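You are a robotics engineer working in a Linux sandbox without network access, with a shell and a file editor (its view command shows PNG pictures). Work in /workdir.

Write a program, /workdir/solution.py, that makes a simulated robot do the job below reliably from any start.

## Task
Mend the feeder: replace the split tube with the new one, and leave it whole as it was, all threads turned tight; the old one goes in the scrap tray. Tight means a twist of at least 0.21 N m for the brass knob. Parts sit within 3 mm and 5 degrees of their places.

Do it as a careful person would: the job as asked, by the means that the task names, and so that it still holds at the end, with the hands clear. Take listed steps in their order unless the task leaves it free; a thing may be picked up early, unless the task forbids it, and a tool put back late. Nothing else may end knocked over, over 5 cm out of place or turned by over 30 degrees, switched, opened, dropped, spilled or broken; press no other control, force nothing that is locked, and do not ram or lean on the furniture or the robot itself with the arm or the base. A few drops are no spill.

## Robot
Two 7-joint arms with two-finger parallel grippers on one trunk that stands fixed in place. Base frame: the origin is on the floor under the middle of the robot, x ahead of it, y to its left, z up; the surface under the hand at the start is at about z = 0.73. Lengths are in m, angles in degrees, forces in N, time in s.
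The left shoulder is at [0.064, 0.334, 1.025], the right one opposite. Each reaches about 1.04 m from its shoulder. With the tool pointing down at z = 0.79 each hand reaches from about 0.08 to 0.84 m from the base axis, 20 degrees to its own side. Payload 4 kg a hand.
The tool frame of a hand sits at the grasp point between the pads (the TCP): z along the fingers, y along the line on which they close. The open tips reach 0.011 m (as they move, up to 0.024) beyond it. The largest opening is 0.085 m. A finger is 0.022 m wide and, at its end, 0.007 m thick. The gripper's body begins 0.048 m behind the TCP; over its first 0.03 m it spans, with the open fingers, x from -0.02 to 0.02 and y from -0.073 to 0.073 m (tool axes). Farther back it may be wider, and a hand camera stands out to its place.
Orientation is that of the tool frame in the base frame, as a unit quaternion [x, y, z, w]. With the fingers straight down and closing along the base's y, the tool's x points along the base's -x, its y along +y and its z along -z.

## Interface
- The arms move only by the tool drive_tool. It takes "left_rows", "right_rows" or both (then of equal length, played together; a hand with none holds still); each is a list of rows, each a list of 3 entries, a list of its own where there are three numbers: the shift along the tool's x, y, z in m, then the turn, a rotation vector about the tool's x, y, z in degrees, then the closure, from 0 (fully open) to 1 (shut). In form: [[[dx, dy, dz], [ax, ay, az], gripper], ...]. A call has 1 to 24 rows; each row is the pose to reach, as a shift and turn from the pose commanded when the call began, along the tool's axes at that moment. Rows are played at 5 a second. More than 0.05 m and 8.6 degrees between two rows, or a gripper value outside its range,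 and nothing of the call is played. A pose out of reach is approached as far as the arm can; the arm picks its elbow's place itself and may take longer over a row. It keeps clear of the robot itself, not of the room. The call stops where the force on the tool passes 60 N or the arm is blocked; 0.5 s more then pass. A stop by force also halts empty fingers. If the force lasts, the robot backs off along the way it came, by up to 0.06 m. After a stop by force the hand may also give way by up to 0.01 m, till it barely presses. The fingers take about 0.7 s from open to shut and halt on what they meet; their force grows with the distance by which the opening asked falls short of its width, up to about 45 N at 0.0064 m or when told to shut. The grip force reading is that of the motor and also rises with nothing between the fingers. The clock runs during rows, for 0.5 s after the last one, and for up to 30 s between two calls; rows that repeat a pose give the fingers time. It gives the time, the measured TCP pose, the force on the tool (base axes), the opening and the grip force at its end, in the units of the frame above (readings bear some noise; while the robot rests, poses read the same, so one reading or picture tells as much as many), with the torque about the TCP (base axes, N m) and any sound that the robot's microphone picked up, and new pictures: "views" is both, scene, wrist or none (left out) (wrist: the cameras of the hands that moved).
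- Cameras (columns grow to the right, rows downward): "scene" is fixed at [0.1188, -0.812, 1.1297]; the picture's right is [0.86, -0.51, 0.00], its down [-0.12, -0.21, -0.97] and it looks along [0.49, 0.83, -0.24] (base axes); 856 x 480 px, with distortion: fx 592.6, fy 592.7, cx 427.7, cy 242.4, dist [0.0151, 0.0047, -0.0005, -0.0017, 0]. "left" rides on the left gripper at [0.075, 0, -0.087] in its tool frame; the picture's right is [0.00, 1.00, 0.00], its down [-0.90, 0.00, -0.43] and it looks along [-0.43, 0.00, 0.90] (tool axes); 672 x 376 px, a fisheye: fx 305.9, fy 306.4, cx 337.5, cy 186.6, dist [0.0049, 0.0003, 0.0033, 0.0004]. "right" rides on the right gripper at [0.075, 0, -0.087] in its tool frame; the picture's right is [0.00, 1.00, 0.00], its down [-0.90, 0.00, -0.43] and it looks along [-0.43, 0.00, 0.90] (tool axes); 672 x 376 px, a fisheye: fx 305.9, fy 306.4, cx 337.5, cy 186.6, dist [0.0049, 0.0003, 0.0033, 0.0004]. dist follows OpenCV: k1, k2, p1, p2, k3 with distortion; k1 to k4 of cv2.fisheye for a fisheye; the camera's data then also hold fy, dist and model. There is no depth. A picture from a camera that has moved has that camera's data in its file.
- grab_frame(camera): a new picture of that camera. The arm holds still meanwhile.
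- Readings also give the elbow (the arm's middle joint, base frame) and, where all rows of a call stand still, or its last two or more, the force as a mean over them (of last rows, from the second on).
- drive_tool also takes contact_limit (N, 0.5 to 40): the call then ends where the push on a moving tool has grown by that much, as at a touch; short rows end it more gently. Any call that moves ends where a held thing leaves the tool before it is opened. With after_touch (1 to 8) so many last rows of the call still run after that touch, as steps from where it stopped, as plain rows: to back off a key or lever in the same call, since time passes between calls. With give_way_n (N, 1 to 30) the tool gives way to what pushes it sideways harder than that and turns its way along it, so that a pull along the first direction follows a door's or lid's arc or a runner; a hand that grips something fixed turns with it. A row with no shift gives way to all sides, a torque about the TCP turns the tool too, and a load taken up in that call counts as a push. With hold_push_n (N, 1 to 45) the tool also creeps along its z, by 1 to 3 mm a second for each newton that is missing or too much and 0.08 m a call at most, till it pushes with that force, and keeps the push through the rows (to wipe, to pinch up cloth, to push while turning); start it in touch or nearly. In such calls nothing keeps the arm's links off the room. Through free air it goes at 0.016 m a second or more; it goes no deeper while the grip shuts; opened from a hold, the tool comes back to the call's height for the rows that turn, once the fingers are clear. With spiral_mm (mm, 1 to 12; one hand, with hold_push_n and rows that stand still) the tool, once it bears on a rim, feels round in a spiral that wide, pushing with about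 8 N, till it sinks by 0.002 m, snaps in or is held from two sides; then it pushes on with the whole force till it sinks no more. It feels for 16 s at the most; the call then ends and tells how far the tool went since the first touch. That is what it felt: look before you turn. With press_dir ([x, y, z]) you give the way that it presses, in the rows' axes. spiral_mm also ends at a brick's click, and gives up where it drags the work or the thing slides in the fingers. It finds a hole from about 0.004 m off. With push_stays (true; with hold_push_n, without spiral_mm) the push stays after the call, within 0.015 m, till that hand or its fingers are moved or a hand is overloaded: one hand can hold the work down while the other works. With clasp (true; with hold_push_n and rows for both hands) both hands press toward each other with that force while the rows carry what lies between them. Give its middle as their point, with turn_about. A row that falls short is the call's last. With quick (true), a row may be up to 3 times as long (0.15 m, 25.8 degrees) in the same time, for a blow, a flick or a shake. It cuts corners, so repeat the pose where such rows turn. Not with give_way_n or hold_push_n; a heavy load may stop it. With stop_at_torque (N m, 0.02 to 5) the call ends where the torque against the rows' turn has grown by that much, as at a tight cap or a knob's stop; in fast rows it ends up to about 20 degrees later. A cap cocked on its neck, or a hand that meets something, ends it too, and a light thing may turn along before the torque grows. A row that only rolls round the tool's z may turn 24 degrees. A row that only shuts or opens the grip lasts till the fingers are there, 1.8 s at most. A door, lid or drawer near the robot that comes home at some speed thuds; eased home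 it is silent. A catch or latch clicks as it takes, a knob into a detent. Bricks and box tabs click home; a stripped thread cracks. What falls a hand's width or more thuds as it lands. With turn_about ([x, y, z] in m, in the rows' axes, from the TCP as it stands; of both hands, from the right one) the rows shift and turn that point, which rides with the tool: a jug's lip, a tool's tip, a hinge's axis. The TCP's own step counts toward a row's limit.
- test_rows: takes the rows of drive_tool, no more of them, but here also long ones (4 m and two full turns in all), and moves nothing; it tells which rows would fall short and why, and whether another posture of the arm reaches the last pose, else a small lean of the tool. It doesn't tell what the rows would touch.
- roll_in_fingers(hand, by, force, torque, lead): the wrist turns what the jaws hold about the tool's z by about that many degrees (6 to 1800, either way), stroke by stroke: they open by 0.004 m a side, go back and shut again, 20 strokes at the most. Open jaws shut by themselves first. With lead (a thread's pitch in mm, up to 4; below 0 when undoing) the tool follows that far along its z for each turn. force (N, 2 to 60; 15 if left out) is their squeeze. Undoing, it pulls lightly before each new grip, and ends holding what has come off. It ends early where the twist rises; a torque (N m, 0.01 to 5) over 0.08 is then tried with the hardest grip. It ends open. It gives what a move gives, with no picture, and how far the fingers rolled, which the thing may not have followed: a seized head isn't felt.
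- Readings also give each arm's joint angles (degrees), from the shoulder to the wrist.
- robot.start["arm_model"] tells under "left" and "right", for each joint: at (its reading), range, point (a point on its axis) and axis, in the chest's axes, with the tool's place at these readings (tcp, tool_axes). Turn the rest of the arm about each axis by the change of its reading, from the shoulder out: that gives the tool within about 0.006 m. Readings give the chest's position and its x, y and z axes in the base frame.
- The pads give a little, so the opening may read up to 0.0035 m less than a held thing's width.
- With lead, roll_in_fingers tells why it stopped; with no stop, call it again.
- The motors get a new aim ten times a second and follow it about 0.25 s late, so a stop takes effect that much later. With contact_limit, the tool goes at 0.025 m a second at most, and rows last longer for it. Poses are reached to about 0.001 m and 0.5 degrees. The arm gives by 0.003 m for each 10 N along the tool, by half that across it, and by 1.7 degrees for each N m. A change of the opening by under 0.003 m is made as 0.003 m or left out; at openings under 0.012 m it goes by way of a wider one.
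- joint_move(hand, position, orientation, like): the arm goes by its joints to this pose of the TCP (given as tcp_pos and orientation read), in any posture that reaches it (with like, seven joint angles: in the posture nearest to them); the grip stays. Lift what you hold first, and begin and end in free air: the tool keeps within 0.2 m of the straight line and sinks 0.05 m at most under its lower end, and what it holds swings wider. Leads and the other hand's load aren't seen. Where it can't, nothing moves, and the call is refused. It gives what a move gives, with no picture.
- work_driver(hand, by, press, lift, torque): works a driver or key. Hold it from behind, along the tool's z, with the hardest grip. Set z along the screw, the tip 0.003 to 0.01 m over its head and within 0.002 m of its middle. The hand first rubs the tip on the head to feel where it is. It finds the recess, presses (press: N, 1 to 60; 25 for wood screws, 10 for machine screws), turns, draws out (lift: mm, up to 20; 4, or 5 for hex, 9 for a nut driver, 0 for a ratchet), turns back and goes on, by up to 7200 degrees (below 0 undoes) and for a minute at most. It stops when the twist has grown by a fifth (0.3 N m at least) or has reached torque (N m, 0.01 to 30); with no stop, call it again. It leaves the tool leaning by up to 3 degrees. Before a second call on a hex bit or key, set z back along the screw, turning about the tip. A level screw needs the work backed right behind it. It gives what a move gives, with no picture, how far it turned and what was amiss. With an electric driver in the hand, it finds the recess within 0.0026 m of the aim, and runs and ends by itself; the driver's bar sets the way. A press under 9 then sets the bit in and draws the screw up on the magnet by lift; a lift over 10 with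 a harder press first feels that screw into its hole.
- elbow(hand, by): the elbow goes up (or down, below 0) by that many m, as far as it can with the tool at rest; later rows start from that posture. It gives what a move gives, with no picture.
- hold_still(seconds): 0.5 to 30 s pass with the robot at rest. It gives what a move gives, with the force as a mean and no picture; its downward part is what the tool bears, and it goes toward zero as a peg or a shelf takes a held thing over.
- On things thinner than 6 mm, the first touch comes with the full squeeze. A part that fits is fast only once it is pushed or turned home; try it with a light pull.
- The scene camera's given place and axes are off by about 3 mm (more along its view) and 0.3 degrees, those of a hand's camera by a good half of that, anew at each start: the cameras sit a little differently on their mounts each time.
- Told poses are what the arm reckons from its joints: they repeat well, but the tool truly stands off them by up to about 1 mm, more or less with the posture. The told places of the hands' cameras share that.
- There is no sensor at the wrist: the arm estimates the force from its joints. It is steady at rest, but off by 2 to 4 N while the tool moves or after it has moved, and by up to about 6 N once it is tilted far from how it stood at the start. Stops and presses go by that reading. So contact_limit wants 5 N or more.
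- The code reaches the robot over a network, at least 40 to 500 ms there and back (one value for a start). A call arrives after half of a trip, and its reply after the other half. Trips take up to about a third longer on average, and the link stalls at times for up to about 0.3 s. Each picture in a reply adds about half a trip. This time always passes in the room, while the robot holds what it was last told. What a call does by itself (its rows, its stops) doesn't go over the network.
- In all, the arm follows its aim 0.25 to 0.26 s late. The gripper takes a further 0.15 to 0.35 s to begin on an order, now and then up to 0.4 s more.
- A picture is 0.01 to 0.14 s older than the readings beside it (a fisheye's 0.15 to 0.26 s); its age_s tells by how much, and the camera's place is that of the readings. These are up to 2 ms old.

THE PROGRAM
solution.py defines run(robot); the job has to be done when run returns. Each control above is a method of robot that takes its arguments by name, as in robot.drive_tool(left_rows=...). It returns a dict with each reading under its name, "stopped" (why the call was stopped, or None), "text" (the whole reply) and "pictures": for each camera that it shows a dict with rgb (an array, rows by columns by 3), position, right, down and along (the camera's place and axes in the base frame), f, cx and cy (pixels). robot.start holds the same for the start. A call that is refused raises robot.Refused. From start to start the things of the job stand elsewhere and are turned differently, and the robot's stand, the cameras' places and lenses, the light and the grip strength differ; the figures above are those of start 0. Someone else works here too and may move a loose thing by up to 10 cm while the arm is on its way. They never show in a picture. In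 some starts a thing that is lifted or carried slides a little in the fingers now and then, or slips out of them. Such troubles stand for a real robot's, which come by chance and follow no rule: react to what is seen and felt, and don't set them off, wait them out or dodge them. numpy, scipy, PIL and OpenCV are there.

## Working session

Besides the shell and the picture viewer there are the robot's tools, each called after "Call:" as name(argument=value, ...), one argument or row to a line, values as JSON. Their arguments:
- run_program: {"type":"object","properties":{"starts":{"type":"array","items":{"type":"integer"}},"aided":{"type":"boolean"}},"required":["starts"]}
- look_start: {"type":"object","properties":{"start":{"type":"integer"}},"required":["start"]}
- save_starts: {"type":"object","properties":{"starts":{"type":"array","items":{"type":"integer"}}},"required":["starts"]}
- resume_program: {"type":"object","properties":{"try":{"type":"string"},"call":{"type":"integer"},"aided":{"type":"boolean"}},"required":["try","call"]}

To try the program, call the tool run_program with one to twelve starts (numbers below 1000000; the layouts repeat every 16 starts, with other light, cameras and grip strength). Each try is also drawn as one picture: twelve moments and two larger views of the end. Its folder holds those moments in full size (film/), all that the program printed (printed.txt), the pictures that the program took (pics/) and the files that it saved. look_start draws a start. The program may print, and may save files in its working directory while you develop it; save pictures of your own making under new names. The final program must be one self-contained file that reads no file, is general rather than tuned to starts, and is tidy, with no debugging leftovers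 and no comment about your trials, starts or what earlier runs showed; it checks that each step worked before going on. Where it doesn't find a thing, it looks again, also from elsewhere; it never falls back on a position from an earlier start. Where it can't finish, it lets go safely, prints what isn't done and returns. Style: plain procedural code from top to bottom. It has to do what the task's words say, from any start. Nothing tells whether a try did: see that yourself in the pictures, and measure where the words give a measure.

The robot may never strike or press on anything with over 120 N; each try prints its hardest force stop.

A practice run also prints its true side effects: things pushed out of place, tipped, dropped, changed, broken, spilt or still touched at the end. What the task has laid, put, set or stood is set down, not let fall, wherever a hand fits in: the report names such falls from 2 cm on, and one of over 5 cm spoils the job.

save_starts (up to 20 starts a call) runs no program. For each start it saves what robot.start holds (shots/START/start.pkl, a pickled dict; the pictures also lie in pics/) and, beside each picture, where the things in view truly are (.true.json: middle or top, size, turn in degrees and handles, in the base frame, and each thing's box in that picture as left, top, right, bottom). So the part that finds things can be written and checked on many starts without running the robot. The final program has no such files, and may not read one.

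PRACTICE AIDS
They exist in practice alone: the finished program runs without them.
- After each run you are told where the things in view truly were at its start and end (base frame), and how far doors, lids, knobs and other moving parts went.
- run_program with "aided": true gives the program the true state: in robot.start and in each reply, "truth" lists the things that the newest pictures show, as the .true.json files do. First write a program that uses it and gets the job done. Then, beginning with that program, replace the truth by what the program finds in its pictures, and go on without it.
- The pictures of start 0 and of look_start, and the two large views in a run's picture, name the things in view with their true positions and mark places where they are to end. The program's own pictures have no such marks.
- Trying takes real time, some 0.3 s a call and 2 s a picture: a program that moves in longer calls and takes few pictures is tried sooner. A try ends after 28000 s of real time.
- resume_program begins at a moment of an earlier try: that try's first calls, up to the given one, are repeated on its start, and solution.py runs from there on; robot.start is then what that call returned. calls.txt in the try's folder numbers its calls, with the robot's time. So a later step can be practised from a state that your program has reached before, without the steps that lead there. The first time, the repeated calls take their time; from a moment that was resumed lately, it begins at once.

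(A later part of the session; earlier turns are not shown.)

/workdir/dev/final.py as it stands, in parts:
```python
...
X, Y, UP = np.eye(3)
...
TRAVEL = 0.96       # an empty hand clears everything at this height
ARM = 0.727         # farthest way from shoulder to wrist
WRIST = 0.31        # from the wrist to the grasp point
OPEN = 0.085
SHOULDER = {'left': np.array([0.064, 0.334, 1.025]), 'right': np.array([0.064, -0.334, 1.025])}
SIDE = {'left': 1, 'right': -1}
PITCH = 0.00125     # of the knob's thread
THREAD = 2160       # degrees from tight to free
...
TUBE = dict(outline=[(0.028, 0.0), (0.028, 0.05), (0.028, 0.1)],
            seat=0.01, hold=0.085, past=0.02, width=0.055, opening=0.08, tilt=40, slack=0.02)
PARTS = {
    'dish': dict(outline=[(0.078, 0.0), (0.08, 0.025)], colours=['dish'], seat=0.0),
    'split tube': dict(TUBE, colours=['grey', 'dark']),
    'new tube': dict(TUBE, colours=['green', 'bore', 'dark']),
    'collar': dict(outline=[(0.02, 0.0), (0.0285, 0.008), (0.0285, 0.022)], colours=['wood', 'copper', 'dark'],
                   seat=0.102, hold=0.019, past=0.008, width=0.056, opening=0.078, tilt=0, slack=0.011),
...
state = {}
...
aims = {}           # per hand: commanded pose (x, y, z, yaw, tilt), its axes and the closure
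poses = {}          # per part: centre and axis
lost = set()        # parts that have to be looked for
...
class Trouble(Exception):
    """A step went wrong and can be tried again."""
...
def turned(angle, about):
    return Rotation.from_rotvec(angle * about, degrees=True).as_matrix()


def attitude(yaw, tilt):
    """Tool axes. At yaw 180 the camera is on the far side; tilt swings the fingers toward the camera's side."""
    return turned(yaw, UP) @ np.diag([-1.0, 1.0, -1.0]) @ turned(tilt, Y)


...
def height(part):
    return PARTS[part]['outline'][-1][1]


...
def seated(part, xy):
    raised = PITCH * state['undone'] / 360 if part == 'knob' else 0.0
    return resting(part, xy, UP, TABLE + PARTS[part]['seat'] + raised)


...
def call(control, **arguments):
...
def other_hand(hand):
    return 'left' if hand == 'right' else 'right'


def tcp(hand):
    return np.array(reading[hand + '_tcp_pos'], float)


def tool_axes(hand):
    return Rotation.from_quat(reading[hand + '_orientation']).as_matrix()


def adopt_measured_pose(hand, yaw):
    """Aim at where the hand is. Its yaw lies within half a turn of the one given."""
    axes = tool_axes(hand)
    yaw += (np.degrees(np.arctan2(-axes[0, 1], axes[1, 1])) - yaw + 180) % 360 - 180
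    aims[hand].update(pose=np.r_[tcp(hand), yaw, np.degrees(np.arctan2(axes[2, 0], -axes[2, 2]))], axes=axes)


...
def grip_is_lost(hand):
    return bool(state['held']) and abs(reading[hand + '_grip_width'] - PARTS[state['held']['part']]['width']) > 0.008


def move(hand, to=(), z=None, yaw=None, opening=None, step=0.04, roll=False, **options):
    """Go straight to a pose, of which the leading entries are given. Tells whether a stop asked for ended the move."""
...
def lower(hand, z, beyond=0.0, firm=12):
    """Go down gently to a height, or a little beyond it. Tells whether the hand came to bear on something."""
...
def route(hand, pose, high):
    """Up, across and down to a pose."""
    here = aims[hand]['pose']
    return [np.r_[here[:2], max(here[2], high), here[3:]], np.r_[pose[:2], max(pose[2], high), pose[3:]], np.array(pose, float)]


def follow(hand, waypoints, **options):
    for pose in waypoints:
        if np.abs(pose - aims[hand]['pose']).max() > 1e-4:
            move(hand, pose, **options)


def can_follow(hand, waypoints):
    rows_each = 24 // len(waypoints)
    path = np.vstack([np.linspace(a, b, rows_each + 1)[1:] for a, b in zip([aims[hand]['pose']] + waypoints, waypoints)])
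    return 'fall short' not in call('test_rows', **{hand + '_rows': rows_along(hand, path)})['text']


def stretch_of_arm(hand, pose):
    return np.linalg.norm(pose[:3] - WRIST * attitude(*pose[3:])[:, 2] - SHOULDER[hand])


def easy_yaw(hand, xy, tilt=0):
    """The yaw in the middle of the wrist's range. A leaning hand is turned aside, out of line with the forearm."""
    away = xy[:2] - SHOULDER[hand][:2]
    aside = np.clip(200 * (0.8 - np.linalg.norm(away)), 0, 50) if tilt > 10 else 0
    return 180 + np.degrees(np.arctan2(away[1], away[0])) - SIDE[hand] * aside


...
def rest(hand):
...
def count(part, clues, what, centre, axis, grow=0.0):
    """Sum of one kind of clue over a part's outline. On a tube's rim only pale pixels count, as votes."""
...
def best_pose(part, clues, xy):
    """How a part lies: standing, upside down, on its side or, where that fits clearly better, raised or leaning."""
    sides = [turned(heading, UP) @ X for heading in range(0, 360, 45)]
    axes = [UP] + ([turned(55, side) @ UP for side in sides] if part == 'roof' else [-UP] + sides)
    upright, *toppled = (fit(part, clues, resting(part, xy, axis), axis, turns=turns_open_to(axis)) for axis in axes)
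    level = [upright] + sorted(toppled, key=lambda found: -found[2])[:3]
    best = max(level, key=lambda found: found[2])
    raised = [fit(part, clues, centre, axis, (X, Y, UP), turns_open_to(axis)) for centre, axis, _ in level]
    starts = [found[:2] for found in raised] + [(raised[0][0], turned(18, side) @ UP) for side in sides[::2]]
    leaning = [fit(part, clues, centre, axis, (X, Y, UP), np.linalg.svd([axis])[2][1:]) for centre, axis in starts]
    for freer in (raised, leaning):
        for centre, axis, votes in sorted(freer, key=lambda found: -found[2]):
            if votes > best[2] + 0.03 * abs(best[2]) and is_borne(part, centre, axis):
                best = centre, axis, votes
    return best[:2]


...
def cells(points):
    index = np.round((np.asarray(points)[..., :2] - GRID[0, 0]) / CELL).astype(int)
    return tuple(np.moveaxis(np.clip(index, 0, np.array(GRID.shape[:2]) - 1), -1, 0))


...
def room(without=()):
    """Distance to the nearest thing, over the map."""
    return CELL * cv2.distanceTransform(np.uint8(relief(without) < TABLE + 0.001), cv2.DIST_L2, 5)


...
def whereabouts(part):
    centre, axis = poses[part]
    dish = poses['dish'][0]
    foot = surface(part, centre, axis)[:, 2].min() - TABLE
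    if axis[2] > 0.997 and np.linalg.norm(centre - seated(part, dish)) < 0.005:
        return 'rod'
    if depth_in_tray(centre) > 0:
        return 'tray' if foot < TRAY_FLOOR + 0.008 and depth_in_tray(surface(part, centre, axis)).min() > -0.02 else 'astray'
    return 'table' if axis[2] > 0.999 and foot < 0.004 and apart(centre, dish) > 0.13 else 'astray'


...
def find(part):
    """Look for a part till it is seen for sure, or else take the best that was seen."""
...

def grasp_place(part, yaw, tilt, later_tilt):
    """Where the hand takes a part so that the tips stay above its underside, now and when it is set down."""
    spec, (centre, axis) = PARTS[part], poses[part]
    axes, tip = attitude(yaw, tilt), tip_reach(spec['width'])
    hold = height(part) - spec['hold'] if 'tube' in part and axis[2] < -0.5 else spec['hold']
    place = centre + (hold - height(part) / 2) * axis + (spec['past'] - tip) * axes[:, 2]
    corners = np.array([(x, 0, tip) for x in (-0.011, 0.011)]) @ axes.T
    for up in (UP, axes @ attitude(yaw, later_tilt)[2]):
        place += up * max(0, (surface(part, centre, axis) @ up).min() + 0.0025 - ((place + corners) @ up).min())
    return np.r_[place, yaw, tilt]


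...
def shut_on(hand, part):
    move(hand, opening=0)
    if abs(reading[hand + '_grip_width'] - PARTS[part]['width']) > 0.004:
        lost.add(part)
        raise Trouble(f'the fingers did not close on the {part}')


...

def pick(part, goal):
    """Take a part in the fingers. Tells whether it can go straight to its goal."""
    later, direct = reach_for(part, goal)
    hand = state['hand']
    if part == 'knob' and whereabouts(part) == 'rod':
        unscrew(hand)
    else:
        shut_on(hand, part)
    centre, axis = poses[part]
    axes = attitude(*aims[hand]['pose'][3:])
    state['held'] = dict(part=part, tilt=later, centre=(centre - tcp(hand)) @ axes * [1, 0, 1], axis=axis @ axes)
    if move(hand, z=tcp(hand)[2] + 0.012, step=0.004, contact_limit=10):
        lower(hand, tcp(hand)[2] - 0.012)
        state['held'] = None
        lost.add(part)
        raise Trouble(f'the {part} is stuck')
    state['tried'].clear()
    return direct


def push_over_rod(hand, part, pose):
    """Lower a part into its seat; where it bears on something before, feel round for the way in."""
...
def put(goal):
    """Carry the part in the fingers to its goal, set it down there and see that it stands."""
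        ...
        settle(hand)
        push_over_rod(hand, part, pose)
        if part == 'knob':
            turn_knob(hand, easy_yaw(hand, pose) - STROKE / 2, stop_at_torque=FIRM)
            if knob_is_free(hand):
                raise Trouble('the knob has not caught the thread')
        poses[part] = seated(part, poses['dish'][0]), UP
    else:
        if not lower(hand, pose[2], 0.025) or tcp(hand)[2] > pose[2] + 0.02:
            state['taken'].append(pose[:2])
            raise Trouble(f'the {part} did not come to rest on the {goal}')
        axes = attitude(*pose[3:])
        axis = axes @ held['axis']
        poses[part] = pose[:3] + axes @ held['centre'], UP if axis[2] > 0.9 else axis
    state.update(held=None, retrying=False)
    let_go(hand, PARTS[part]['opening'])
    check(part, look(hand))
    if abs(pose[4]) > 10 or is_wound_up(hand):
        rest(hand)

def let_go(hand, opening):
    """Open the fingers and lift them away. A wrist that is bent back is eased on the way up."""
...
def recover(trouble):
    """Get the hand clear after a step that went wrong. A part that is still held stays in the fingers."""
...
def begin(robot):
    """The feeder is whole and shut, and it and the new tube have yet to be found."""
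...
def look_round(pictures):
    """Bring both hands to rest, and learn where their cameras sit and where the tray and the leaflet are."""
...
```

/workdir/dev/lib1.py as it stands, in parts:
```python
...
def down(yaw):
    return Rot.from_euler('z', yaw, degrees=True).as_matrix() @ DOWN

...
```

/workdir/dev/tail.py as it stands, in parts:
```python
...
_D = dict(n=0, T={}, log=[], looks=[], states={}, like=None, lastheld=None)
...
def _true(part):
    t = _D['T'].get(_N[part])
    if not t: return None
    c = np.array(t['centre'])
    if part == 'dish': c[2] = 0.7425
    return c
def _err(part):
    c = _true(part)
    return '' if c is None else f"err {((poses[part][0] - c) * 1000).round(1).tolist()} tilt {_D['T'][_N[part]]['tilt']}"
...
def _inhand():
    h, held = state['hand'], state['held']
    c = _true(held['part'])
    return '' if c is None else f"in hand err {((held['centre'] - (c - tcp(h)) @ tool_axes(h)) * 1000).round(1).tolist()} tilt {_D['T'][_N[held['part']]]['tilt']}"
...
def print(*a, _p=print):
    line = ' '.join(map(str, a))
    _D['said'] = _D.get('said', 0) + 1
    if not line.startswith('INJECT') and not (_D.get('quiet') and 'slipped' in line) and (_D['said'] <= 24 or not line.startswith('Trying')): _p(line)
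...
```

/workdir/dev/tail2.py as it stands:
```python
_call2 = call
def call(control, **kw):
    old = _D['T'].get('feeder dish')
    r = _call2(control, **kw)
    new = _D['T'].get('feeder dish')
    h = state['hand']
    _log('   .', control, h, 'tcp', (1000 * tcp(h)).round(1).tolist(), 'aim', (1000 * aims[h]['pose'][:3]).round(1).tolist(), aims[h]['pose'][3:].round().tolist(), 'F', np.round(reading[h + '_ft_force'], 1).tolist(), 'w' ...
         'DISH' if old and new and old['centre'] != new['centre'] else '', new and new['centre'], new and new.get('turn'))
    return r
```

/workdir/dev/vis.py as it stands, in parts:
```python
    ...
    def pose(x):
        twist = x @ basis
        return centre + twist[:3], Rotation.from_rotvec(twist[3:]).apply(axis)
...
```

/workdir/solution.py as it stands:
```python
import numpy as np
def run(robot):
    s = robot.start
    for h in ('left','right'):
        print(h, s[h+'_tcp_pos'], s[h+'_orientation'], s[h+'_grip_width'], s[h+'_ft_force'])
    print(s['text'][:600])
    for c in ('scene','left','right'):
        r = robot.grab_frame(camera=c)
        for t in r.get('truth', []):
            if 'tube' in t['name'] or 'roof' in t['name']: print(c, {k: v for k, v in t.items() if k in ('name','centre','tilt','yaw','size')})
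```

View /workdir/pics/z.png

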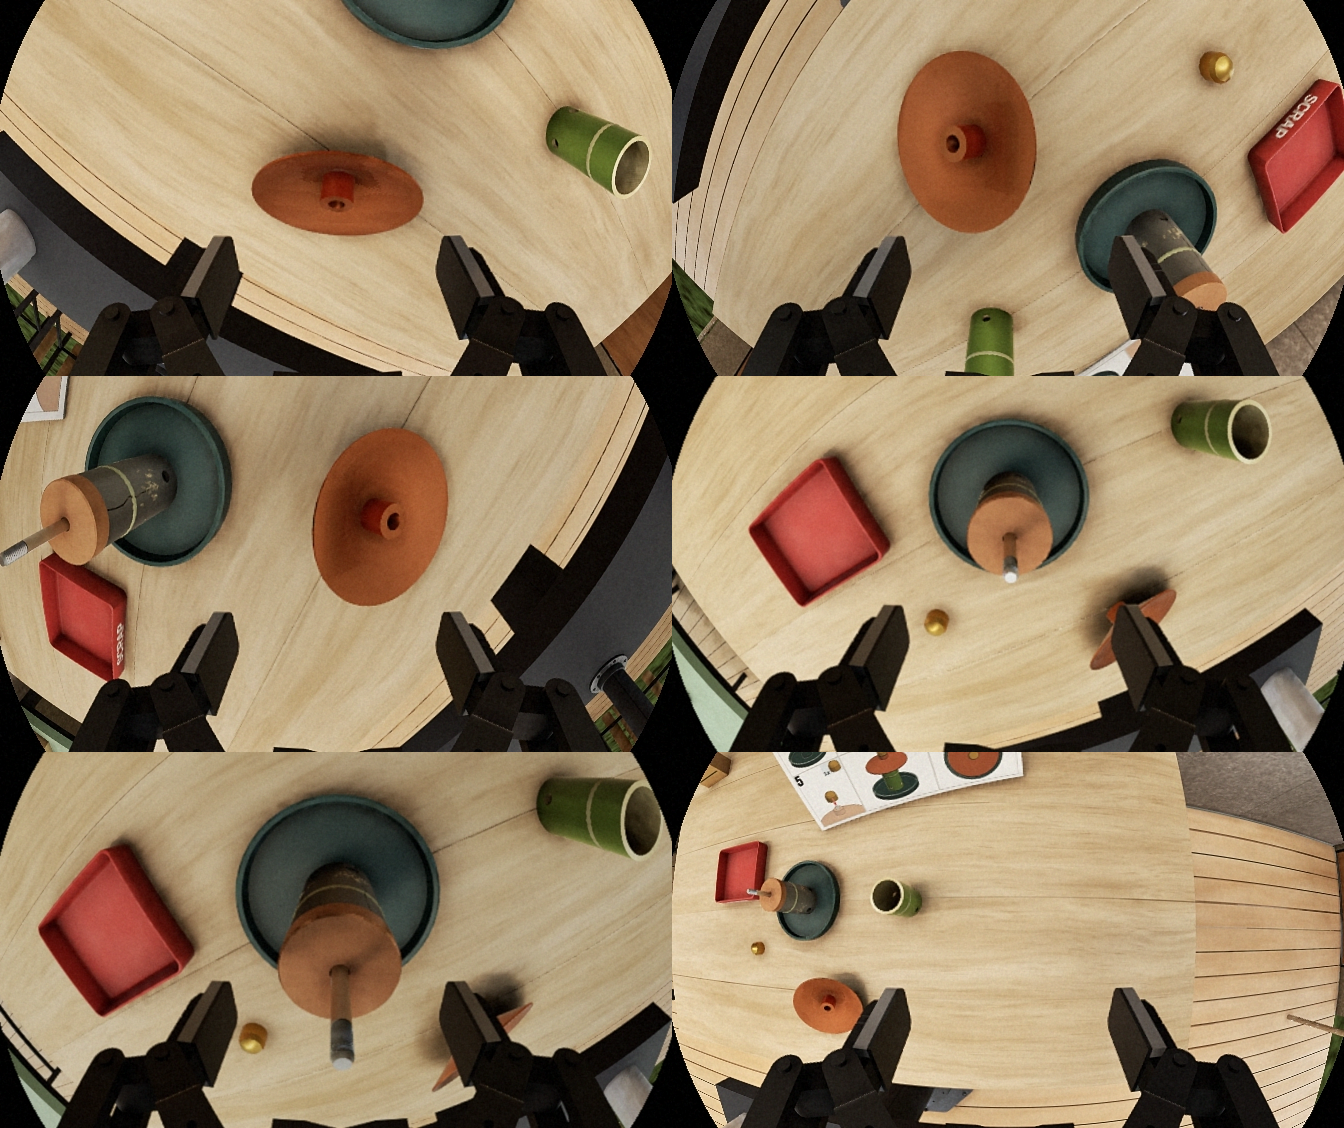

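```bash
cd /workdir && python - <<'EOF'
s = open('dev/final.py').read()
def rep(a, b, n=1):
    global s
    assert s.count(a) == n, (a, s.count(a))
    s = s.replace(a, b)

rep("""    axes = [UP] + ([turned(55, side) @ UP for side in sides] if part == 'roof' else [-UP] + sides)
""", """    axes = [UP, -UP] + [turned(lean, side) @ UP for lean in ((55, 145) if part == 'roof' else (90,)) for side in sides]
""")
rep("""    return bool(state['held']) and abs(reading""", """    return bool(state['held']) and hand == state['hand'] and abs(reading""")
rep("""    hold = height(part) - spec['hold'] if 'tube' in part and axis[2] < -0.5 else spec['hold']
""", """    by_foot = is_overturned(part) or ('tube' in part and axis[2] < -0.5)
    hold = height(part) - spec['hold'] if by_foot else spec['hold']
""")
rep("""def grasp_place(part, yaw, tilt, later_tilt):""", """def is_overturned(part):
    \"\"\"An overturned roof can only be taken by the sleeve on its underside.\"\"\"
    return part == 'roof' and poses[part][1][2] < -0.3


def grasp_place(part, yaw, tilt, later_tilt):""")
rep("""    spec, (centre, axis) = PARTS[part], poses[part]
    lean, heading =""", """    spec, (centre, axis) = PARTS[part], poses[part]
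    axis = -axis if is_overturned(part) else axis
    lean, heading =""")
rep("""def pick(part, goal):
""", """def grip_on(hand, part, tilt):
    \"\"\"How a part sits in the fingers, in tool axes, and the tilt with which it is to be set down.\"\"\"
    centre, axis = poses[part]
    axes = attitude(*aims[hand]['pose'][3:])
    return dict(part=part, tilt=tilt, centre=(centre - tcp(hand)) @ axes * [1, 0, 1], axis=axis @ axes)


def pass_over(part):
    \"\"\"Hold an overturned part out sideways, so that the other hand can take it by its top.\"\"\"
    giver, taker, held = state['hand'], other_hand(state['hand']), state['held']
    offer = np.r_[MEETING, 180 - 90 * SIDE[giver], 90 + held['tilt']]
    follow(giver, route(giver, offer, TRAVEL), step=0.025)
    poses[part] = tcp(giver) + tool_axes(giver) @ held['centre'], tool_axes(giver) @ held['axis']
    take, back = grasp_place(part, 180 - 90 * SIDE[taker], 90, 0), np.r_[0.07 * poses[part][1], 0, 0]
    try:
        move(taker, take + back, opening=PARTS[part]['opening'])
        move(taker, take, step=0.01)
        shut_on(taker, part)
        state.update(hand=taker, held=grip_on(taker, part, 0))
    finally:
        free = other_hand(state['hand'])
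        move(free, opening=PARTS[part]['opening'])
        move(free, aims[free]['pose'][:3] - 0.07 * tool_axes(free)[:, 2])
        rest(free)


def pick(part, goal):
""")
rep("""    centre, axis = poses[part]
    axes = attitude(*aims[hand]['pose'][3:])
    state['held'] = dict(part=part, tilt=later, centre=(centre - tcp(hand)) @ axes * [1, 0, 1], axis=axis @ axes)
    if move(""", """    state['held'] = grip_on(hand, part, later)
    if move(""")
rep("""    state['tried'].clear()
    return direct
""", """    state['tried'].clear()
    if is_overturned(part):
        pass_over(part)
    return direct
""")
rep("""OPEN = 0.085
""", """OPEN = 0.085
MEETING = np.array([0.52, 0.0, 1.02])       # where one hand passes a part to the other
""")
rep("""        if not lower(hand, pose[2], 0.025) or tcp(hand)[2] > pose[2] + 0.02:
            state['taken'].append(pose[:2])
            raise Trouble(f'the {part} did not come to rest on the {goal}')
""", """        borne = lower(hand, pose[2], 0.025)
        early, before = tcp(hand)[2] - pose[2], held.get('early', 0.0)
        if not borne or (early > 0.02 and abs(early - before) > 0.005):     # as early at two spots: it has only slid
            held['early'] = early
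            state['taken'].append(pose[:2])
            raise Trouble(f'the {part} did not come to rest on the {goal}')
""")
rep("tilt=40, slack=0.02)", "tilt=40, slack=0.028)")
open('dev/final.py', 'w').write(s)
EOF
cat > dev/tr.py <<'EOF'


# ======================================================= resume from a clean-build try: state from the truth
def from_truth(robot, yaws, lose, undone):
    begin(robot)
    _D['T'] = {}
    for h in SHOULDER:
        adopt_measured_pose(h, yaws.get(h, 180))
    for h in SHOULDER:
        move(h, z=max(tcp(h)[2], 1.05), opening=OPEN)
    call('grab_frame', camera='scene')
    look_round({h: call('grab_frame', camera=h)['pictures'][h] for h in SHOULDER})
    lost.clear(); state['undone'] = undone
    for p in PARTS:
        c = _true(p)
        if c is not None and p not in lose: poses[p] = c, UP
    for p in PARTS:
        if _true(p) is None: poses[p] = seated(p, poses['dish'][0]), UP
    lost.update(lose)
def run(robot):
    try:
        from_truth(robot, {}, ['roof'], THREAD)
        state['retrying'] = True
        find('roof')
        pick('roof', 'table'); put('table')
    except Exception:
        print(traceback.format_exc()[-900:])
    finally:
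        open('log.txt', 'w').write('\n'.join(_D['log']) + '\n')
        pickle.dump(dict(looks=_D['looks'], leaflet=state.get('leaflet')), open('looks.pkl', 'wb'))
EOF
sed -i 's/^    h = state\[.hand.\]$/    h = next((k[:-5] for k in kw if k.endswith("_rows")), state["hand"])/' dev/tail2.py && cat dev/final.py dev/tail.py dev/tail2.py dev/tr.py > solution.py
```

```text
(no output)
```

Call:
resume_program(
  try="051_start211",
  call=118,
  aided=true,
)

```text
start 211: the program ran to its end; ended at 358 s after 63 calls; force stops 0; side effects: none; picture: runs/056_start211/film.png
truly, at the start (base frame, m): feeder dish middle [0.654, 0.027, 0.819], turned -138.0 degrees; new tube middle [0.643, -0.196, 0.78], turned 147.0 degrees; copper roof middle [0.654, 0.027, 0.875], turned -138.0 degrees; brass knob middle [0.654, 0.027, 0.909], turned -138.0 degrees; split tube middle [0.654, 0.027, 0.79], turned -138.0 degrees; feeder scrap top [0.73, 0.25, 0.734], turned -90.0 degrees
truly, at the end (base frame, m): feeder dish middle [0.654, 0.027, 0.819], turned -138.0 degrees; new tube middle [0.643, -0.196, 0.78], turned 147.0 degrees; wooden collar middle [0.654, 0.027, 0.843], turned -138.0 degrees; copper roof middle [0.48, -0.06, 0.751], turned -66.0 degrees; brass knob middle [0.557, 0.18, 0.743], turned -123.0 degrees; split tube middle [0.654, 0.027, 0.79], turned -138.0 degrees; feeder scrap top [0.73, 0.25, 0.734], turned -90.0 degrees
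```

```bash
cd /workdir && awk '$1>=19' runs/056_start211/log.txt | cut -c1-215 | sed 's/ \[0.654, 0.027, 0.819\] None//'
```

```text
 19  265.2    . grab_frame left tcp [654.6, 27.9, 957.6] aim [654.0, 27.0, 960.0] [153.0, 0.0] F [-0.1, 0.8, -0.4] w 0.085 J [25, 58, -9, 30, 7, 93, -2] 
 19  265.2 find_on_rod roof False like -0.001 
 20  269.0    . drive_tool left tcp [550.7, 380.7, 1149.6] aim [654.0, 27.0, 960.0] [153.0, 0.0] F [0.2, -0.2, 0.0] w 0.085 J [-10, 7, -2, 86, -4, 63, 9] 
 21  269.0    . grab_frame left tcp [550.7, 380.7, 1149.6] aim [550.0, 380.0, 1150.0] [180.0, 25.0] F [0.2, -0.2, 0.0] w 0.085 J [-10, 7, -2, 86, -4, 63, 9] 
 22  269.0    . grab_frame right tcp [549.8, -380.1, 1149.7] aim [550.0, -380.0, 1150.0] [180.0, 25.0] F [1.8, 1.4, 0.3] w 0.085 J [-9, 6, -1, 86, -4, 63, 10] 
 22  269.0 examine roof [0.48, -0.012]
 23  273.7    . drive_tool right tcp [481.0, -12.8, 960.0] aim [550.0, -380.0, 1150.0] [180.0, 25.0] F [1.5, 1.3, -0.8] w 0.085 J [27, 35, -18, 76, 11, 71, -8] 
 24  275.6    . drive_tool right tcp [480.6, -11.6, 901.9] aim [480.0, -12.0, 960.0] [218.0, 0.0] F [1.8, 1.1, -0.9] w 0.085 J [27, 38, -17, 81, 12, 62, -9] 
 25  276.6    . drive_tool right tcp [480.6, -11.8, 901.7] aim [480.0, -12.0, 902.0] [218.0, 0.0] F [2.0, 0.9, -0.7] w 0.085 J [27, 38, -17, 81, 12, 62, -9] 
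 26  276.6    . grab_frame right tcp [480.6, -11.8, 901.7] aim [480.0, -12.0, 902.0] [218.0, 0.0] F [2.0, 0.9, -0.7] w 0.085 J [27, 38, -17, 81, 12, 62, -9] 
 27  279.2    . drive_tool right tcp [480.8, -12.0, 901.5] aim [480.0, -12.0, 902.0] [218.0, 0.0] F [2.2, 0.1, 0.1] w 0.085 J [3, 65, -85, 80, 64, 89, 56] 
 28  279.2    . grab_frame right tcp [480.8, -12.0, 901.5] aim [480.0, -12.0, 902.0] [318.0, 0.0] F [2.2, 0.1, 0.1] w 0.085 J [3, 65, -85, 80, 64, 89, 56] 
 29  283.0    . drive_tool right tcp [480.9, -12.3, 901.9] aim [480.0, -12.0, 902.0] [318.0, 0.0] F [2.7, 1.7, -0.3] w 0.085 J [70, 49, 64, 84, -45, 75, -65] 
 30  283.0    . grab_frame right tcp [480.9, -12.3, 901.9] aim [480.0, -12.0, 902.0] [118.0, 0.0] F [2.7, 1.7, -0.3] w 0.085 J [70, 49, 64, 84, -45, 75, -65] 
 30  283.0   sighting roof 0.914 [0.459, -0.034, 0.755] [0.495, 0.289, -0.819] err [0.3, 0.5, 1.2] tilt 145
 30  283.0 find roof [0.459, -0.034, 0.755] [0.495, 0.289, -0.819] err [0.3, 0.5, 1.2] tilt 145 astray 
 31  283.0    . test_rows right tcp [480.9, -12.3, 901.9] aim [480.0, -12.0, 902.0] [118.0, 0.0] F [2.7, 1.7, -0.3] w 0.085 J [70, 49, 64, 84, -45, 75, -65] 
 32  287.2    . drive_tool right tcp [480.9, -12.2, 959.3] aim [480.0, -12.0, 902.0] [118.0, 0.0] F [2.1, 0.0, -0.3] w 0.085 J [70, 45, 66, 78, -41, 82, -68] 
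 33  290.6    . drive_tool right tcp [444.5, -42.9, 958.8] aim [480.0, -12.0, 960.0] [118.0, 0.0] F [1.0, 2.0, -1.2] w 0.085 J [73, 13, 39, 125, -22, 10, 14] 
 34  291.6    . drive_tool right tcp [444.4, -42.9, 958.9] aim [444.0, -43.4, 960.0] [210.0, 35.0] F [0.7, 2.3, -1.0] w 0.085 J [73, 13, 39, 125, -22, 10, 14] 
 35  291.6    . grab_frame right tcp [444.4, -42.9, 958.9] aim [444.0, -43.4, 960.0] [210.0, 35.0] F [0.7, 2.3, -1.0] w 0.085 J [73, 13, 39, 125, -22, 10, 14] 
 35  291.6 check roof shift 1.4 like 0.943 err [-0.8, 1.4, 1.2] tilt 145 astray 
 36  293.7    . drive_tool right tcp [443.3, -43.1, 846.5] aim [444.0, -43.4, 960.0] [210.0, 35.0] F [1.1, 1.2, -0.5] w 0.085 J [39, 28, -2, 132, -24, -17, 15] 
 37  293.7    . grab_frame right tcp [443.3, -43.1, 846.5] aim [442.9, -42.5, 847.6] [210.0, 35.0] F [1.1, 1.2, -0.5] w 0.085 J [39, 28, -2, 132, -24, -17, 15] 
 37  293.7 check roof shift 0.2 like 0.957 err [-0.8, 1.2, 1.2] tilt 145 astray 
 38  295.7    . drive_tool right tcp [443.2, -42.8, 846.8] aim [442.9, -42.5, 847.6] [210.0, 35.0] F [1.1, 1.6, -0.1] w 0.046 J [39, 28, -2, 132, -24, -17, 15] 
 39  299.2    . drive_tool right tcp [443.5, -42.5, 779.3] aim [442.9, -42.7, 847.6] [210.0, 35.0] F [2.0, 1.1, -0.7] w 0.046 J [36, 41, -7, 134, -19, -31, 11] 
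 40  300.2    . drive_tool right tcp [443.5, -42.4, 779.5] aim [442.9, -42.7, 780.5] [210.0, 35.0] F [1.7, 1.0, -1.2] w 0.046 J [36, 41, -7, 134, -19, -31, 11] 
 41  301.2    . drive_tool right tcp [442.9, -43.5, 779.7] aim [442.9, -42.7, 780.5] [210.0, 35.0] F [2.3, 1.3, -0.9] w 0.046 J [35, 41, -7, 134, -19, -31, 10] 
 42  302.2    . drive_tool right tcp [443.0, -43.3, 779.8] aim [442.9, -42.7, 780.5] [210.0, 35.0] F [2.3, 1.2, -0.7] w 0.046 J [35, 41, -7, 134, -19, -31, 10] 
 43  303.7    . drive_tool right tcp [443.2, -42.4, 779.7] aim [442.9, -42.7, 780.5] [210.0, 35.0] F [1.6, 1.1, -1.8] w 0.026 J [36, 41, -7, 134, -19, -31, 11] 
 44  305.1    . drive_tool right tcp [442.8, -42.8, 790.9] aim [442.9, -42.7, 780.5] [210.0, 35.0] F [2.7, 1.4, -1.7] w 0.026 J [36, 38, -6, 134, -20, -29, 11] 
 45  307.2    . drive_tool right tcp [441.8, -42.7, 959.6] aim [442.9, -42.7, 791.7] [210.0, 35.0] F [2.0, 0.9, -2.4] w 0.026 J [76, 13, 42, 126, -25, 11, 16] 
 46  311.5    . drive_tool right tcp [519.5, -0.6, 1019.6] aim [442.9, -42.7, 960.0] [210.0, 35.0] F [0.5, 3.0, 0.3] w 0.026 J [-36, 100, -98, 102, 29, 28, 67] 
 47  315.6    . drive_tool left tcp [520.5, 131.0, 1018.4] aim [550.0, 380.0, 1150.0] [180.0, 25.0] F [7.3, -2.9, 2.6] w 0.046 J [-29, 54, -25, 100, -68, 80, 147] 
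 48  318.0    . drive_tool left tcp [519.7, 60.1, 1018.4] aim [519.5, 130.2, 1019.7] [90.0, 90.0] F [5.6, -3.1, 3.2] w 0.046 J [-23, 54, -28, 103, -74, 73, 150] 
 49  320.1    . drive_tool left tcp [519.8, 60.7, 1018.7] aim [519.5, 60.2, 1019.7] [90.0, 90.0] F [4.7, -2.1, 3.0] w 0.026 J [-23, 54, -28, 103, -74, 73, 150] 
 50  321.4    . drive_tool right tcp [519.5, -0.3, 1019.1] aim [520.0, 0.0, 1020.0] [270.0, 90.0] F [0.0, 2.1, 0.8] w 0.046 J [-37, 100, -98, 103, 29, 27, 67] 
 51  322.7    . drive_tool right tcp [518.9, -70.0, 1019.1] aim [520.0, 0.0, 1020.0] [270.0, 90.0] F [-0.5, 2.4, 0.0] w 0.046 J [-45, 102, -100, 102, 27, 36, 69] 
 52  326.3    . drive_tool right tcp [548.5, -378.7, 1150.2] aim [520.1, -70.0, 1020.0] [270.0, 90.0] F [2.2, 0.5, 0.1] w 0.085 J [-59, 15, -66, 85, 16, 64, -7] 
 52  326.3 pick roof table True left [0.52, 0.06, 1.02, 90.0, 90.0] later 0 in hand err [0.5, 0.1, 1.6] tilt 90 [-23.1, 53.7, -28.0, 103.0, -74.3, 72.9, 149.6] 
 53  326.3    . test_rows left tcp [520.0, 60.7, 1018.5] aim [519.5, 60.2, 1019.7] [90.0, 90.0] F [8.0, -2.3, 1.5] w 0.026 J [-23, 54, -28, 103, -74, 73, 150] 
 54  329.0    . drive_tool left tcp [520.2, 61.1, 849.6] aim [519.5, 60.2, 1019.7] [90.0, 90.0] F [8.4, -2.1, 0.6] w 0.026 J [-20, 75, -23, 96, -71, 71, 164] 
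 55  332.8    . drive_tool left tcp [479.4, -58.9, 849.3] aim [519.5, 60.2, 851.6] [90.0, 90.0] F [-1.3, 0.0, 0.9] w 0.026 J [20, 56, -50, 73, -137, -70, 152] 
 56  336.9   ! drive_tool ['stopped in row 17 (left hand): TOUCH'] [0.481, -0.059, 0.781]
 56  336.9    . drive_tool left tcp [480.9, -59.0, 781.1] aim [479.3, -59.3, 851.6] [137.0, 0.0] F [-1.2, -1.1, -0.6] w 0.026 J [20, 61, -47, 76, -134, -62, 150] 
 57  338.4    . drive_tool left tcp [481.0, -58.9, 781.2] aim [479.3, -59.3, 781.1] [137.0, 0.0] F [-1.7, -1.6, -1.5] w 0.046 J [20, 61, -47, 76, -134, -62, 150] 
 58  341.0    . drive_tool left tcp [479.8, -58.8, 960.2] aim [479.3, -59.3, 781.1] [137.0, 0.0] F [0.3, -2.7, 2.2] w 0.046 J [20, 49, -53, 64, -142, -83, 157] 
 59  342.5    . drive_tool left tcp [479.9, -58.7, 959.9] aim [479.3, -59.3, 960.0] [137.0, 0.0] F [0.4, -2.7, 2.2] w 0.085 J [20, 49, -53, 64, -142, -83, 157] 
 59  342.5 let_go left [0.479, -0.059, 0.96, 136.556, 0.0] [20.2, 49.2, -53.1, 63.8, -142.1, -83.3, 156.8] 
 60  342.5    . grab_frame left tcp [479.9, -58.7, 959.9] aim [479.3, -59.3, 960.0] [137.0, 0.0] F [0.4, -2.7, 2.2] w 0.085 J [20, 49, -53, 64, -142, -83, 157] 
 60  342.5 check roof shift 3.0 like 0.967 err [1.6, 2.6, 0.0] tilt 0 table 
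 61  344.2    . drive_tool left tcp [480.1, -58.0, 1000.1] aim [479.3, -59.3, 960.0] [137.0, 0.0] F [-0.6, 0.1, 0.3] w 0.085 J [21, 48, -54, 59, -143, -89, 158] 
 62  348.1    . drive_tool left tcp [550.8, 379.7, 1151.3] aim [479.3, -59.3, 1000.0] [137.0, 0.0] F [1.8, -0.6, -1.3] w 0.085 J [-64, 28, -90, 84, -141, -73, 155] 
 63  357.9    . joint_move left tcp [550.7, 378.9, 1149.5] aim [550.0, 380.0, 1150.0] [180.0, 25.0] F [0.3, -0.5, -2.6] w 0.085 J [-15, 7, -8, 85, -3, 63, 8] 
 63  357.9 unwind left 
```

View /workdir/runs/056_start211/film.png

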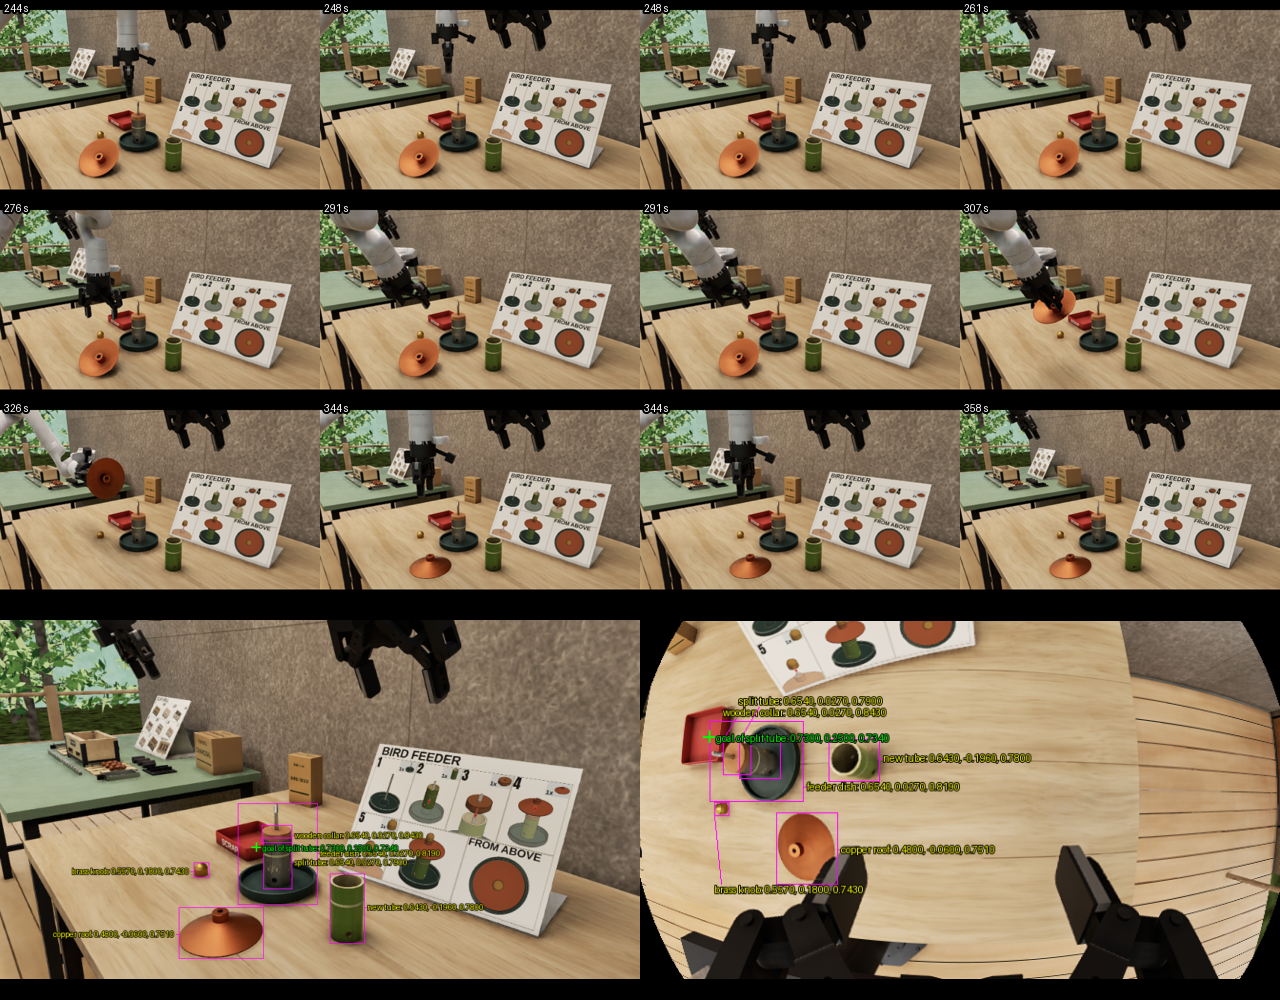

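```bash
cd /workdir && python - <<'EOF'
s = open('dev/final.py').read()
def rep(a, b, n=1):
    global s
    assert s.count(a) == n, (a, s.count(a))
    s = s.replace(a, b)
rep("MEETING = np.array([0.52, 0.0, 1.02]) ", "MEETING = np.array([0.52, 0.0, 1.04]) ")
rep("""        rest(free)

""", """        rest(free)
    move(taker, np.r_[MEETING[0], 0.25 * SIDE[taker], MEETING[2], 180, 0], step=0.025)

""")
open('dev/final.py', 'w').write(s)
EOF
cat > dev/tu.py <<'EOF'


# ======================================================= upside-down roof trials
import random
def overturn(rng):
    pick('roof', 'table')
    a = state['hand']; b = other_hand(a); held = state['held']
    follow(a, route(a, np.r_[MEETING, 180 - 90 * SIDE[a], 90 + held['tilt']], TRAVEL), step=0.025)
    c, ax = tcp(a) + tool_axes(a) @ held['centre'], tool_axes(a) @ held['axis']
    poses['roof'] = c, ax
    take = np.r_[c - ax * (0.015 + 0.016), 180 - 90 * SIDE[b], 90]
    move(b, take - np.r_[0.07 * ax, 0, 0], opening=0.046); move(b, take, step=0.01); shut_on(b, 'roof')
    state.update(hand=b, held=grip_on(b, 'roof', 0))
    move(a, opening=0.046); move(a, aims[a]['pose'][:3] - 0.07 * tool_axes(a)[:, 2]); rest(a)
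    move(b, np.r_[MEETING[0], 0.25 * SIDE[b], MEETING[2], 180, 0], step=0.025)
    clear = room()
    for k in range(200):
        xy = np.array([rng.uniform(0.42, 0.76), rng.uniform(-0.45, 0.45)])
        pose = np.r_[xy, 0.785, easy_yaw(b, xy) + rng.uniform(-130, 130), rng.choice([0, 30, -30, 30, -30])]
        if clear[cells(xy)] > 0.105 and stretch_of_arm(b, pose) < ARM and can_follow(b, route(b, pose, 1.0)): break
    follow(b, route(b, pose + [0, 0, 0.04, 0, 0], 1.0)); lower(b, 0.775, 0.02)
    state['held'] = None; let_go(b, 0.046); rest(b)
    poses['roof'] = pose[:3], UP; lost.add('roof')
def run(robot):
    rng = random.Random(SEED)
    try:
        from_truth(robot, {}, ['roof'], THREAD)
        state['retrying'] = True
        for trial in range(7):
            trouble, notes = None, []
            for k in range(8):
                try:
                    if trouble: recover(trouble); trouble = None
                    if state['held']: put('table')
                    for part in sorted(lost): find(part)
                    if not notes: notes.append((_true('roof').tolist(), _D['T']['copper roof']['tilt'], _err('roof'), round(float(np.degrees(np.arctan2(*poses['roof'][1][1::-1])))), round(_D['like'], 2)))
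                    if whereabouts('roof') == 'table': break
                    pick('roof', 'table'); notes.append((state['hand'], _inhand())); put('table')
                except Trouble as t: trouble = t
            print(_D['n'], notes, 'END', _err('roof'))
            if trial < 6:
                try: overturn(rng)
                except Trouble as t: print('overturn failed', t); recover(t); (put('table') if state['held'] else 0); lost.add('roof')
    except Exception:
        print(traceback.format_exc()[-900:])
    finally:
        open('log.txt', 'w').write('\n'.join(_D['log']) + '\n')
        pickle.dump(dict(looks=_D['looks'], leaflet=state.get('leaflet')), open('looks.pkl', 'wb'))
EOF
(cat dev/final.py dev/tail.py dev/tail2.py dev/tr.py dev/tu.py; echo "SEED=1") > solution.py
```

```text
(no output)
```

Call:
resume_program(
  try="051_start211",
  call=118,
  aided=true,
)

```text
start 211: the program ran to its end; ended at 1272 s after 567 calls; force stops 0; side effects: none; picture: runs/057_start211/film.png
truly, at the start (base frame, m): feeder dish middle [0.654, 0.027, 0.819], turned -138.0 degrees; new tube middle [0.643, -0.196, 0.78], turned 147.0 degrees; copper roof middle [0.654, 0.027, 0.875], turned -138.0 degrees; brass knob middle [0.654, 0.027, 0.909], turned -138.0 degrees; split tube middle [0.654, 0.027, 0.79], turned -138.0 degrees; feeder scrap top [0.73, 0.25, 0.734], turned -90.0 degrees
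truly, at the end (base frame, m): feeder dish middle [0.654, 0.027, 0.819], turned -138.0 degrees; new tube middle [0.643, -0.196, 0.78], turned 147.0 degrees; wooden collar middle [0.654, 0.027, 0.843], turned -138.0 degrees; copper roof middle [0.52, -0.12, 0.751], turned 3.0 degrees; brass knob middle [0.557, 0.18, 0.743], turned -123.0 degrees; split tube middle [0.654, 0.027, 0.79], turned -138.0 degrees; feeder scrap top [0.73, 0.25, 0.734], turned -90.0 degrees; bird feeder leaflet middle [0.937, -0.181, 0.863], turned -78.0 degrees
62 [([0.459, -0.035, 0.754], 145, 'err [0.2, 0.4, 1.2] tilt 145', 30, 0.92), ('left', 'in hand err [1.2, -0.9, -0.0] tilt 0')] END err [2.3, 0.6, 0.0] tilt 0
143 [([0.735, -0.416, 0.754], 145, 'err [0.7, 0.4, 1.2] tilt 145', 49, 0.93), ('left', 'in hand err [2.2, -0.7, -0.0] tilt 1')] END err [2.6, 0.4, 0.3] tilt 0
225 [([0.419, 0.356, 0.754], 145, 'err [1.2, 1.5, 1.2] tilt 145', 111, 0.92), ('left', 'in hand err [10.8, -0.8, -1.6] tilt 4')] END err [2.3, 0.9, 0.1] tilt 0
308 [([0.458, -0.163, 0.754], 145, 'err [-0.4, 0.8, 1.2] tilt 145', -98, 0.91), ('right', 'in hand err [-0.1, 0.2, 0.9] tilt 1')] END err [-0.4, 1.5, 0.3] tilt 0
394 [([0.564, 0.315, 0.754], 145, 'err [1.4, 1.0, 1.2] tilt 145', -6, 0.9), ('right', 'in hand err [2.4, 0.0, 0.3] tilt 2')] END err [0.4, 2.0, 0.6] tilt 0
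476 [([0.531, 0.358, 0.754], 145, 'err [0.7, 2.2, 1.2] tilt 145', -135, 0.91), ('right', 'in hand err [-0.6, -0.5, 0.9] tilt 1')] END err [0.0, 1.1, 0.2] tilt 0
567 [([0.486, 0.318, 0.754], 145, 'err [0.9, 1.2, 1.2] tilt 145', -58, 0.9), ('right', 'in hand err [0.6, 0.5, 0.5] tilt 0')] END err [0.1, 1.5, 0.1] tilt 0
```

```bash
cd /workdir && awk '$1>=190 && $1<=226' runs/057_start211/log.txt | cut -c1-200 | sed 's/ \[0.654, 0.027, 0.819\] None//; s/drive_tool //; s/ F \[[^]]*\]//' | grep -v "grab_frame\|test_rows"; grep -c "Trying\|RAISED" runs/057_start211/log.txt; grep "MOVED" runs/057_start211/log.txt | grep -v roof
```

```text
190  581.7   sighting roof 0.918 [0.42, 0.357, 0.755] [-0.209, 0.534, -0.819] err [1.2, 1.5, 1.2] tilt 145
190  581.7 find roof [0.42, 0.357, 0.755] [-0.209, 0.534, -0.819] err [1.2, 1.5, 1.2] tilt 145 astray 
191  585.2    . left tcp [422.1, 352.0, 1000.0] aim [420.0, 352.0, 902.0] [83.0, 0.0] w 0.085 J [-57, 46, -98, 102, 46, 87, 49] 
192  588.5    . left tcp [552.6, 379.1, 1150.8] aim [420.0, 352.0, 1000.0] [83.0, 0.0] w 0.085 J [-63, 23, -82, 83, 31, 69, -18] 
193  593.0    . joint_move left tcp [550.3, 380.4, 1150.1] aim [550.0, 380.0, 1150.0] [180.0, 25.0] w 0.085 J [-12, 7, -5, 85, -3, 64, 9] 
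193  593.0 unwind left 
195  598.6    . right tcp [427.3, 340.6, 960.7] aim [550.0, -380.0, 1150.0] [180.0, 25.0] w 0.085 J [40, 60, -33, 40, -1, 64, 59] 
196  599.6    . right tcp [427.3, 340.6, 960.7] aim [426.7, 341.0, 960.0] [291.0, 35.0] w 0.085 J [40, 60, -33, 40, -1, 64, 59] 
197  599.6 check roof shift 2.4 like 0.929 err [-0.9, 0.5, 1.2] tilt 145 astray 
198  602.2    . right tcp [424.9, 340.1, 847.9] aim [426.7, 341.0, 960.0] [291.0, 35.0] w 0.085 J [38, 66, -33, 50, -1, 51, 63] 
199  602.2 check roof shift 0.2 like 0.916 err [-0.7, 0.4, 1.2] tilt 145 astray 
201  604.7    . right tcp [425.2, 339.8, 847.1] aim [424.5, 340.0, 847.5] [291.0, 35.0] w 0.046 J [38, 66, -33, 49, 0, 51, 64] 
202  605.6    . right tcp [425.3, 339.8, 847.2] aim [424.8, 339.9, 847.5] [292.0, 35.0] w 0.046 J [38, 66, -33, 49, 0, 51, 64] 
203  606.6    . right tcp [425.3, 339.8, 847.2] aim [424.8, 339.9, 847.5] [292.0, 35.0] w 0.046 J [38, 66, -33, 49, 0, 51, 64] 
204  607.7    . right tcp [424.3, 339.4, 847.8] aim [424.8, 339.9, 847.5] [292.0, 35.0] w 0.046 J [38, 66, -33, 49, 0, 51, 64] 
205  611.3    . right tcp [424.6, 339.8, 780.9] aim [424.8, 339.9, 847.5] [292.0, 35.0] w 0.046 J [38, 72, -34, 51, 0, 45, 66] 
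206  613.2    . right tcp [424.5, 339.8, 780.9] aim [424.8, 339.9, 780.5] [292.0, 35.0] w 0.026 J [38, 72, -34, 51, 0, 45, 66] 
207  615.0    . right tcp [424.5, 339.5, 793.2] aim [424.8, 339.9, 780.5] [292.0, 35.0] w 0.026 J [38, 70, -34, 51, 0, 46, 66] 
208  617.1    . right tcp [423.9, 339.7, 959.5] aim [424.8, 339.9, 792.9] [292.0, 35.0] w 0.026 J [40, 60, -33, 40, -1, 64, 59] 
209  620.9    . right tcp [517.9, -0.4, 1041.4] aim [424.8, 339.9, 960.0] [292.0, 35.0] w 0.026 J [-38, 84, -84, 103, -21, 26, 108] 
210  625.0    . left tcp [519.6, 131.2, 1040.1] aim [550.3, 380.4, 1150.1] [180.0, 25.0] w 0.046 J [-27, 50, -20, 101, -71, 84, 147] 
211  627.2    . left tcp [519.9, 61.6, 1040.2] aim [518.0, 131.7, 1041.1] [90.0, 90.0] w 0.046 J [-20, 50, -23, 103, -77, 77, 149] 
212  629.2    . left tcp [519.9, 62.9, 1039.6] aim [517.9, 61.7, 1041.2] [90.0, 90.0] w 0.026 J [-20, 50, -23, 103, -77, 77, 149] 
213  630.6    . right tcp [517.6, 0.4, 1041.7] aim [520.0, 0.0, 1040.0] [270.0, 90.0] w 0.046 J [-37, 84, -84, 103, -21, 26, 108] 
214  631.8    . right tcp [517.6, -69.9, 1041.6] aim [520.0, 0.0, 1040.0] [270.0, 90.0] w 0.046 J [-46, 82, -81, 103, -21, 35, 108] 
215  635.7    . right tcp [546.8, -380.0, 1152.9] aim [519.7, -70.0, 1040.1] [270.0, 90.0] w 0.085 J [-50, 11, -51, 85, 8, 63, -1] 
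216  640.5    . left tcp [521.0, 249.8, 1039.8] aim [517.9, 61.7, 1041.2] [90.0, 90.0] w 0.026 J [25, 23, 23, 80, -9, 78, -2] 
216  640.5 pick roof table True left [0.52, 0.25, 1.04, 180.0, 0.0] later 0 in hand err [10.8, -0.8, -1.6] tilt 4 [25.0, 22.6, 23.0, 80.5, -8.7, 78.3, -2.1] 
218  644.2    . left tcp [523.0, 249.5, 824.3] aim [520.0, 250.0, 1040.0] [180.0, 0.0] w 0.026 J [22, 37, 19, 100, -16, 44, 4] 
219  647.8    . left tcp [483.0, -59.3, 823.8] aim [520.0, 250.0, 824.7] [180.0, 0.0] w 0.026 J [47, 48, 8, 76, -7, 56, 6] 
220  650.4   ! ['stopped in row 10 (left hand): TOUCH'] [0.484, -0.06, 0.789]
220  650.4    . left tcp [484.0, -59.8, 789.4] aim [478.9, -58.9, 824.7] [137.0, 0.0] w 0.026 J [47, 51, 8, 77, -7, 52, 6] 
221  651.9   ! ['stopped in row 3 (left hand): TOUCH'] [0.484, -0.06, 0.789]
221  651.9    . left tcp [483.8, -59.6, 789.4] aim [478.9, -58.9, 789.4] [137.0, 0.0] w 0.026 J [47, 51, 8, 77, -7, 52, 6] 
222  654.0    . left tcp [482.9, -58.8, 788.1] aim [478.9, -58.9, 789.4] [137.0, 0.0] w 0.046 J [47, 51, 8, 78, -7, 52, 6] 
223  656.2    . left tcp [481.9, -59.0, 959.3] aim [478.9, -58.9, 789.4] [137.0, 0.0] w 0.046 J [47, 39, 8, 66, -5, 75, 4] 
224  657.7    . left tcp [481.9, -59.3, 959.1] aim [478.9, -58.9, 960.0] [137.0, 0.0] w 0.085 J [47, 40, 8, 66, -5, 75, 4] 
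224  657.7 let_go left [0.479, -0.059, 0.96, 136.556, 0.0] [46.7, 39.5, 7.9, 65.5, -4.9, 74.9, 3.9] 
225  657.7 check roof shift 6.9 like 0.972 err [2.3, 0.9, 0.1] tilt 0 table 
0
```

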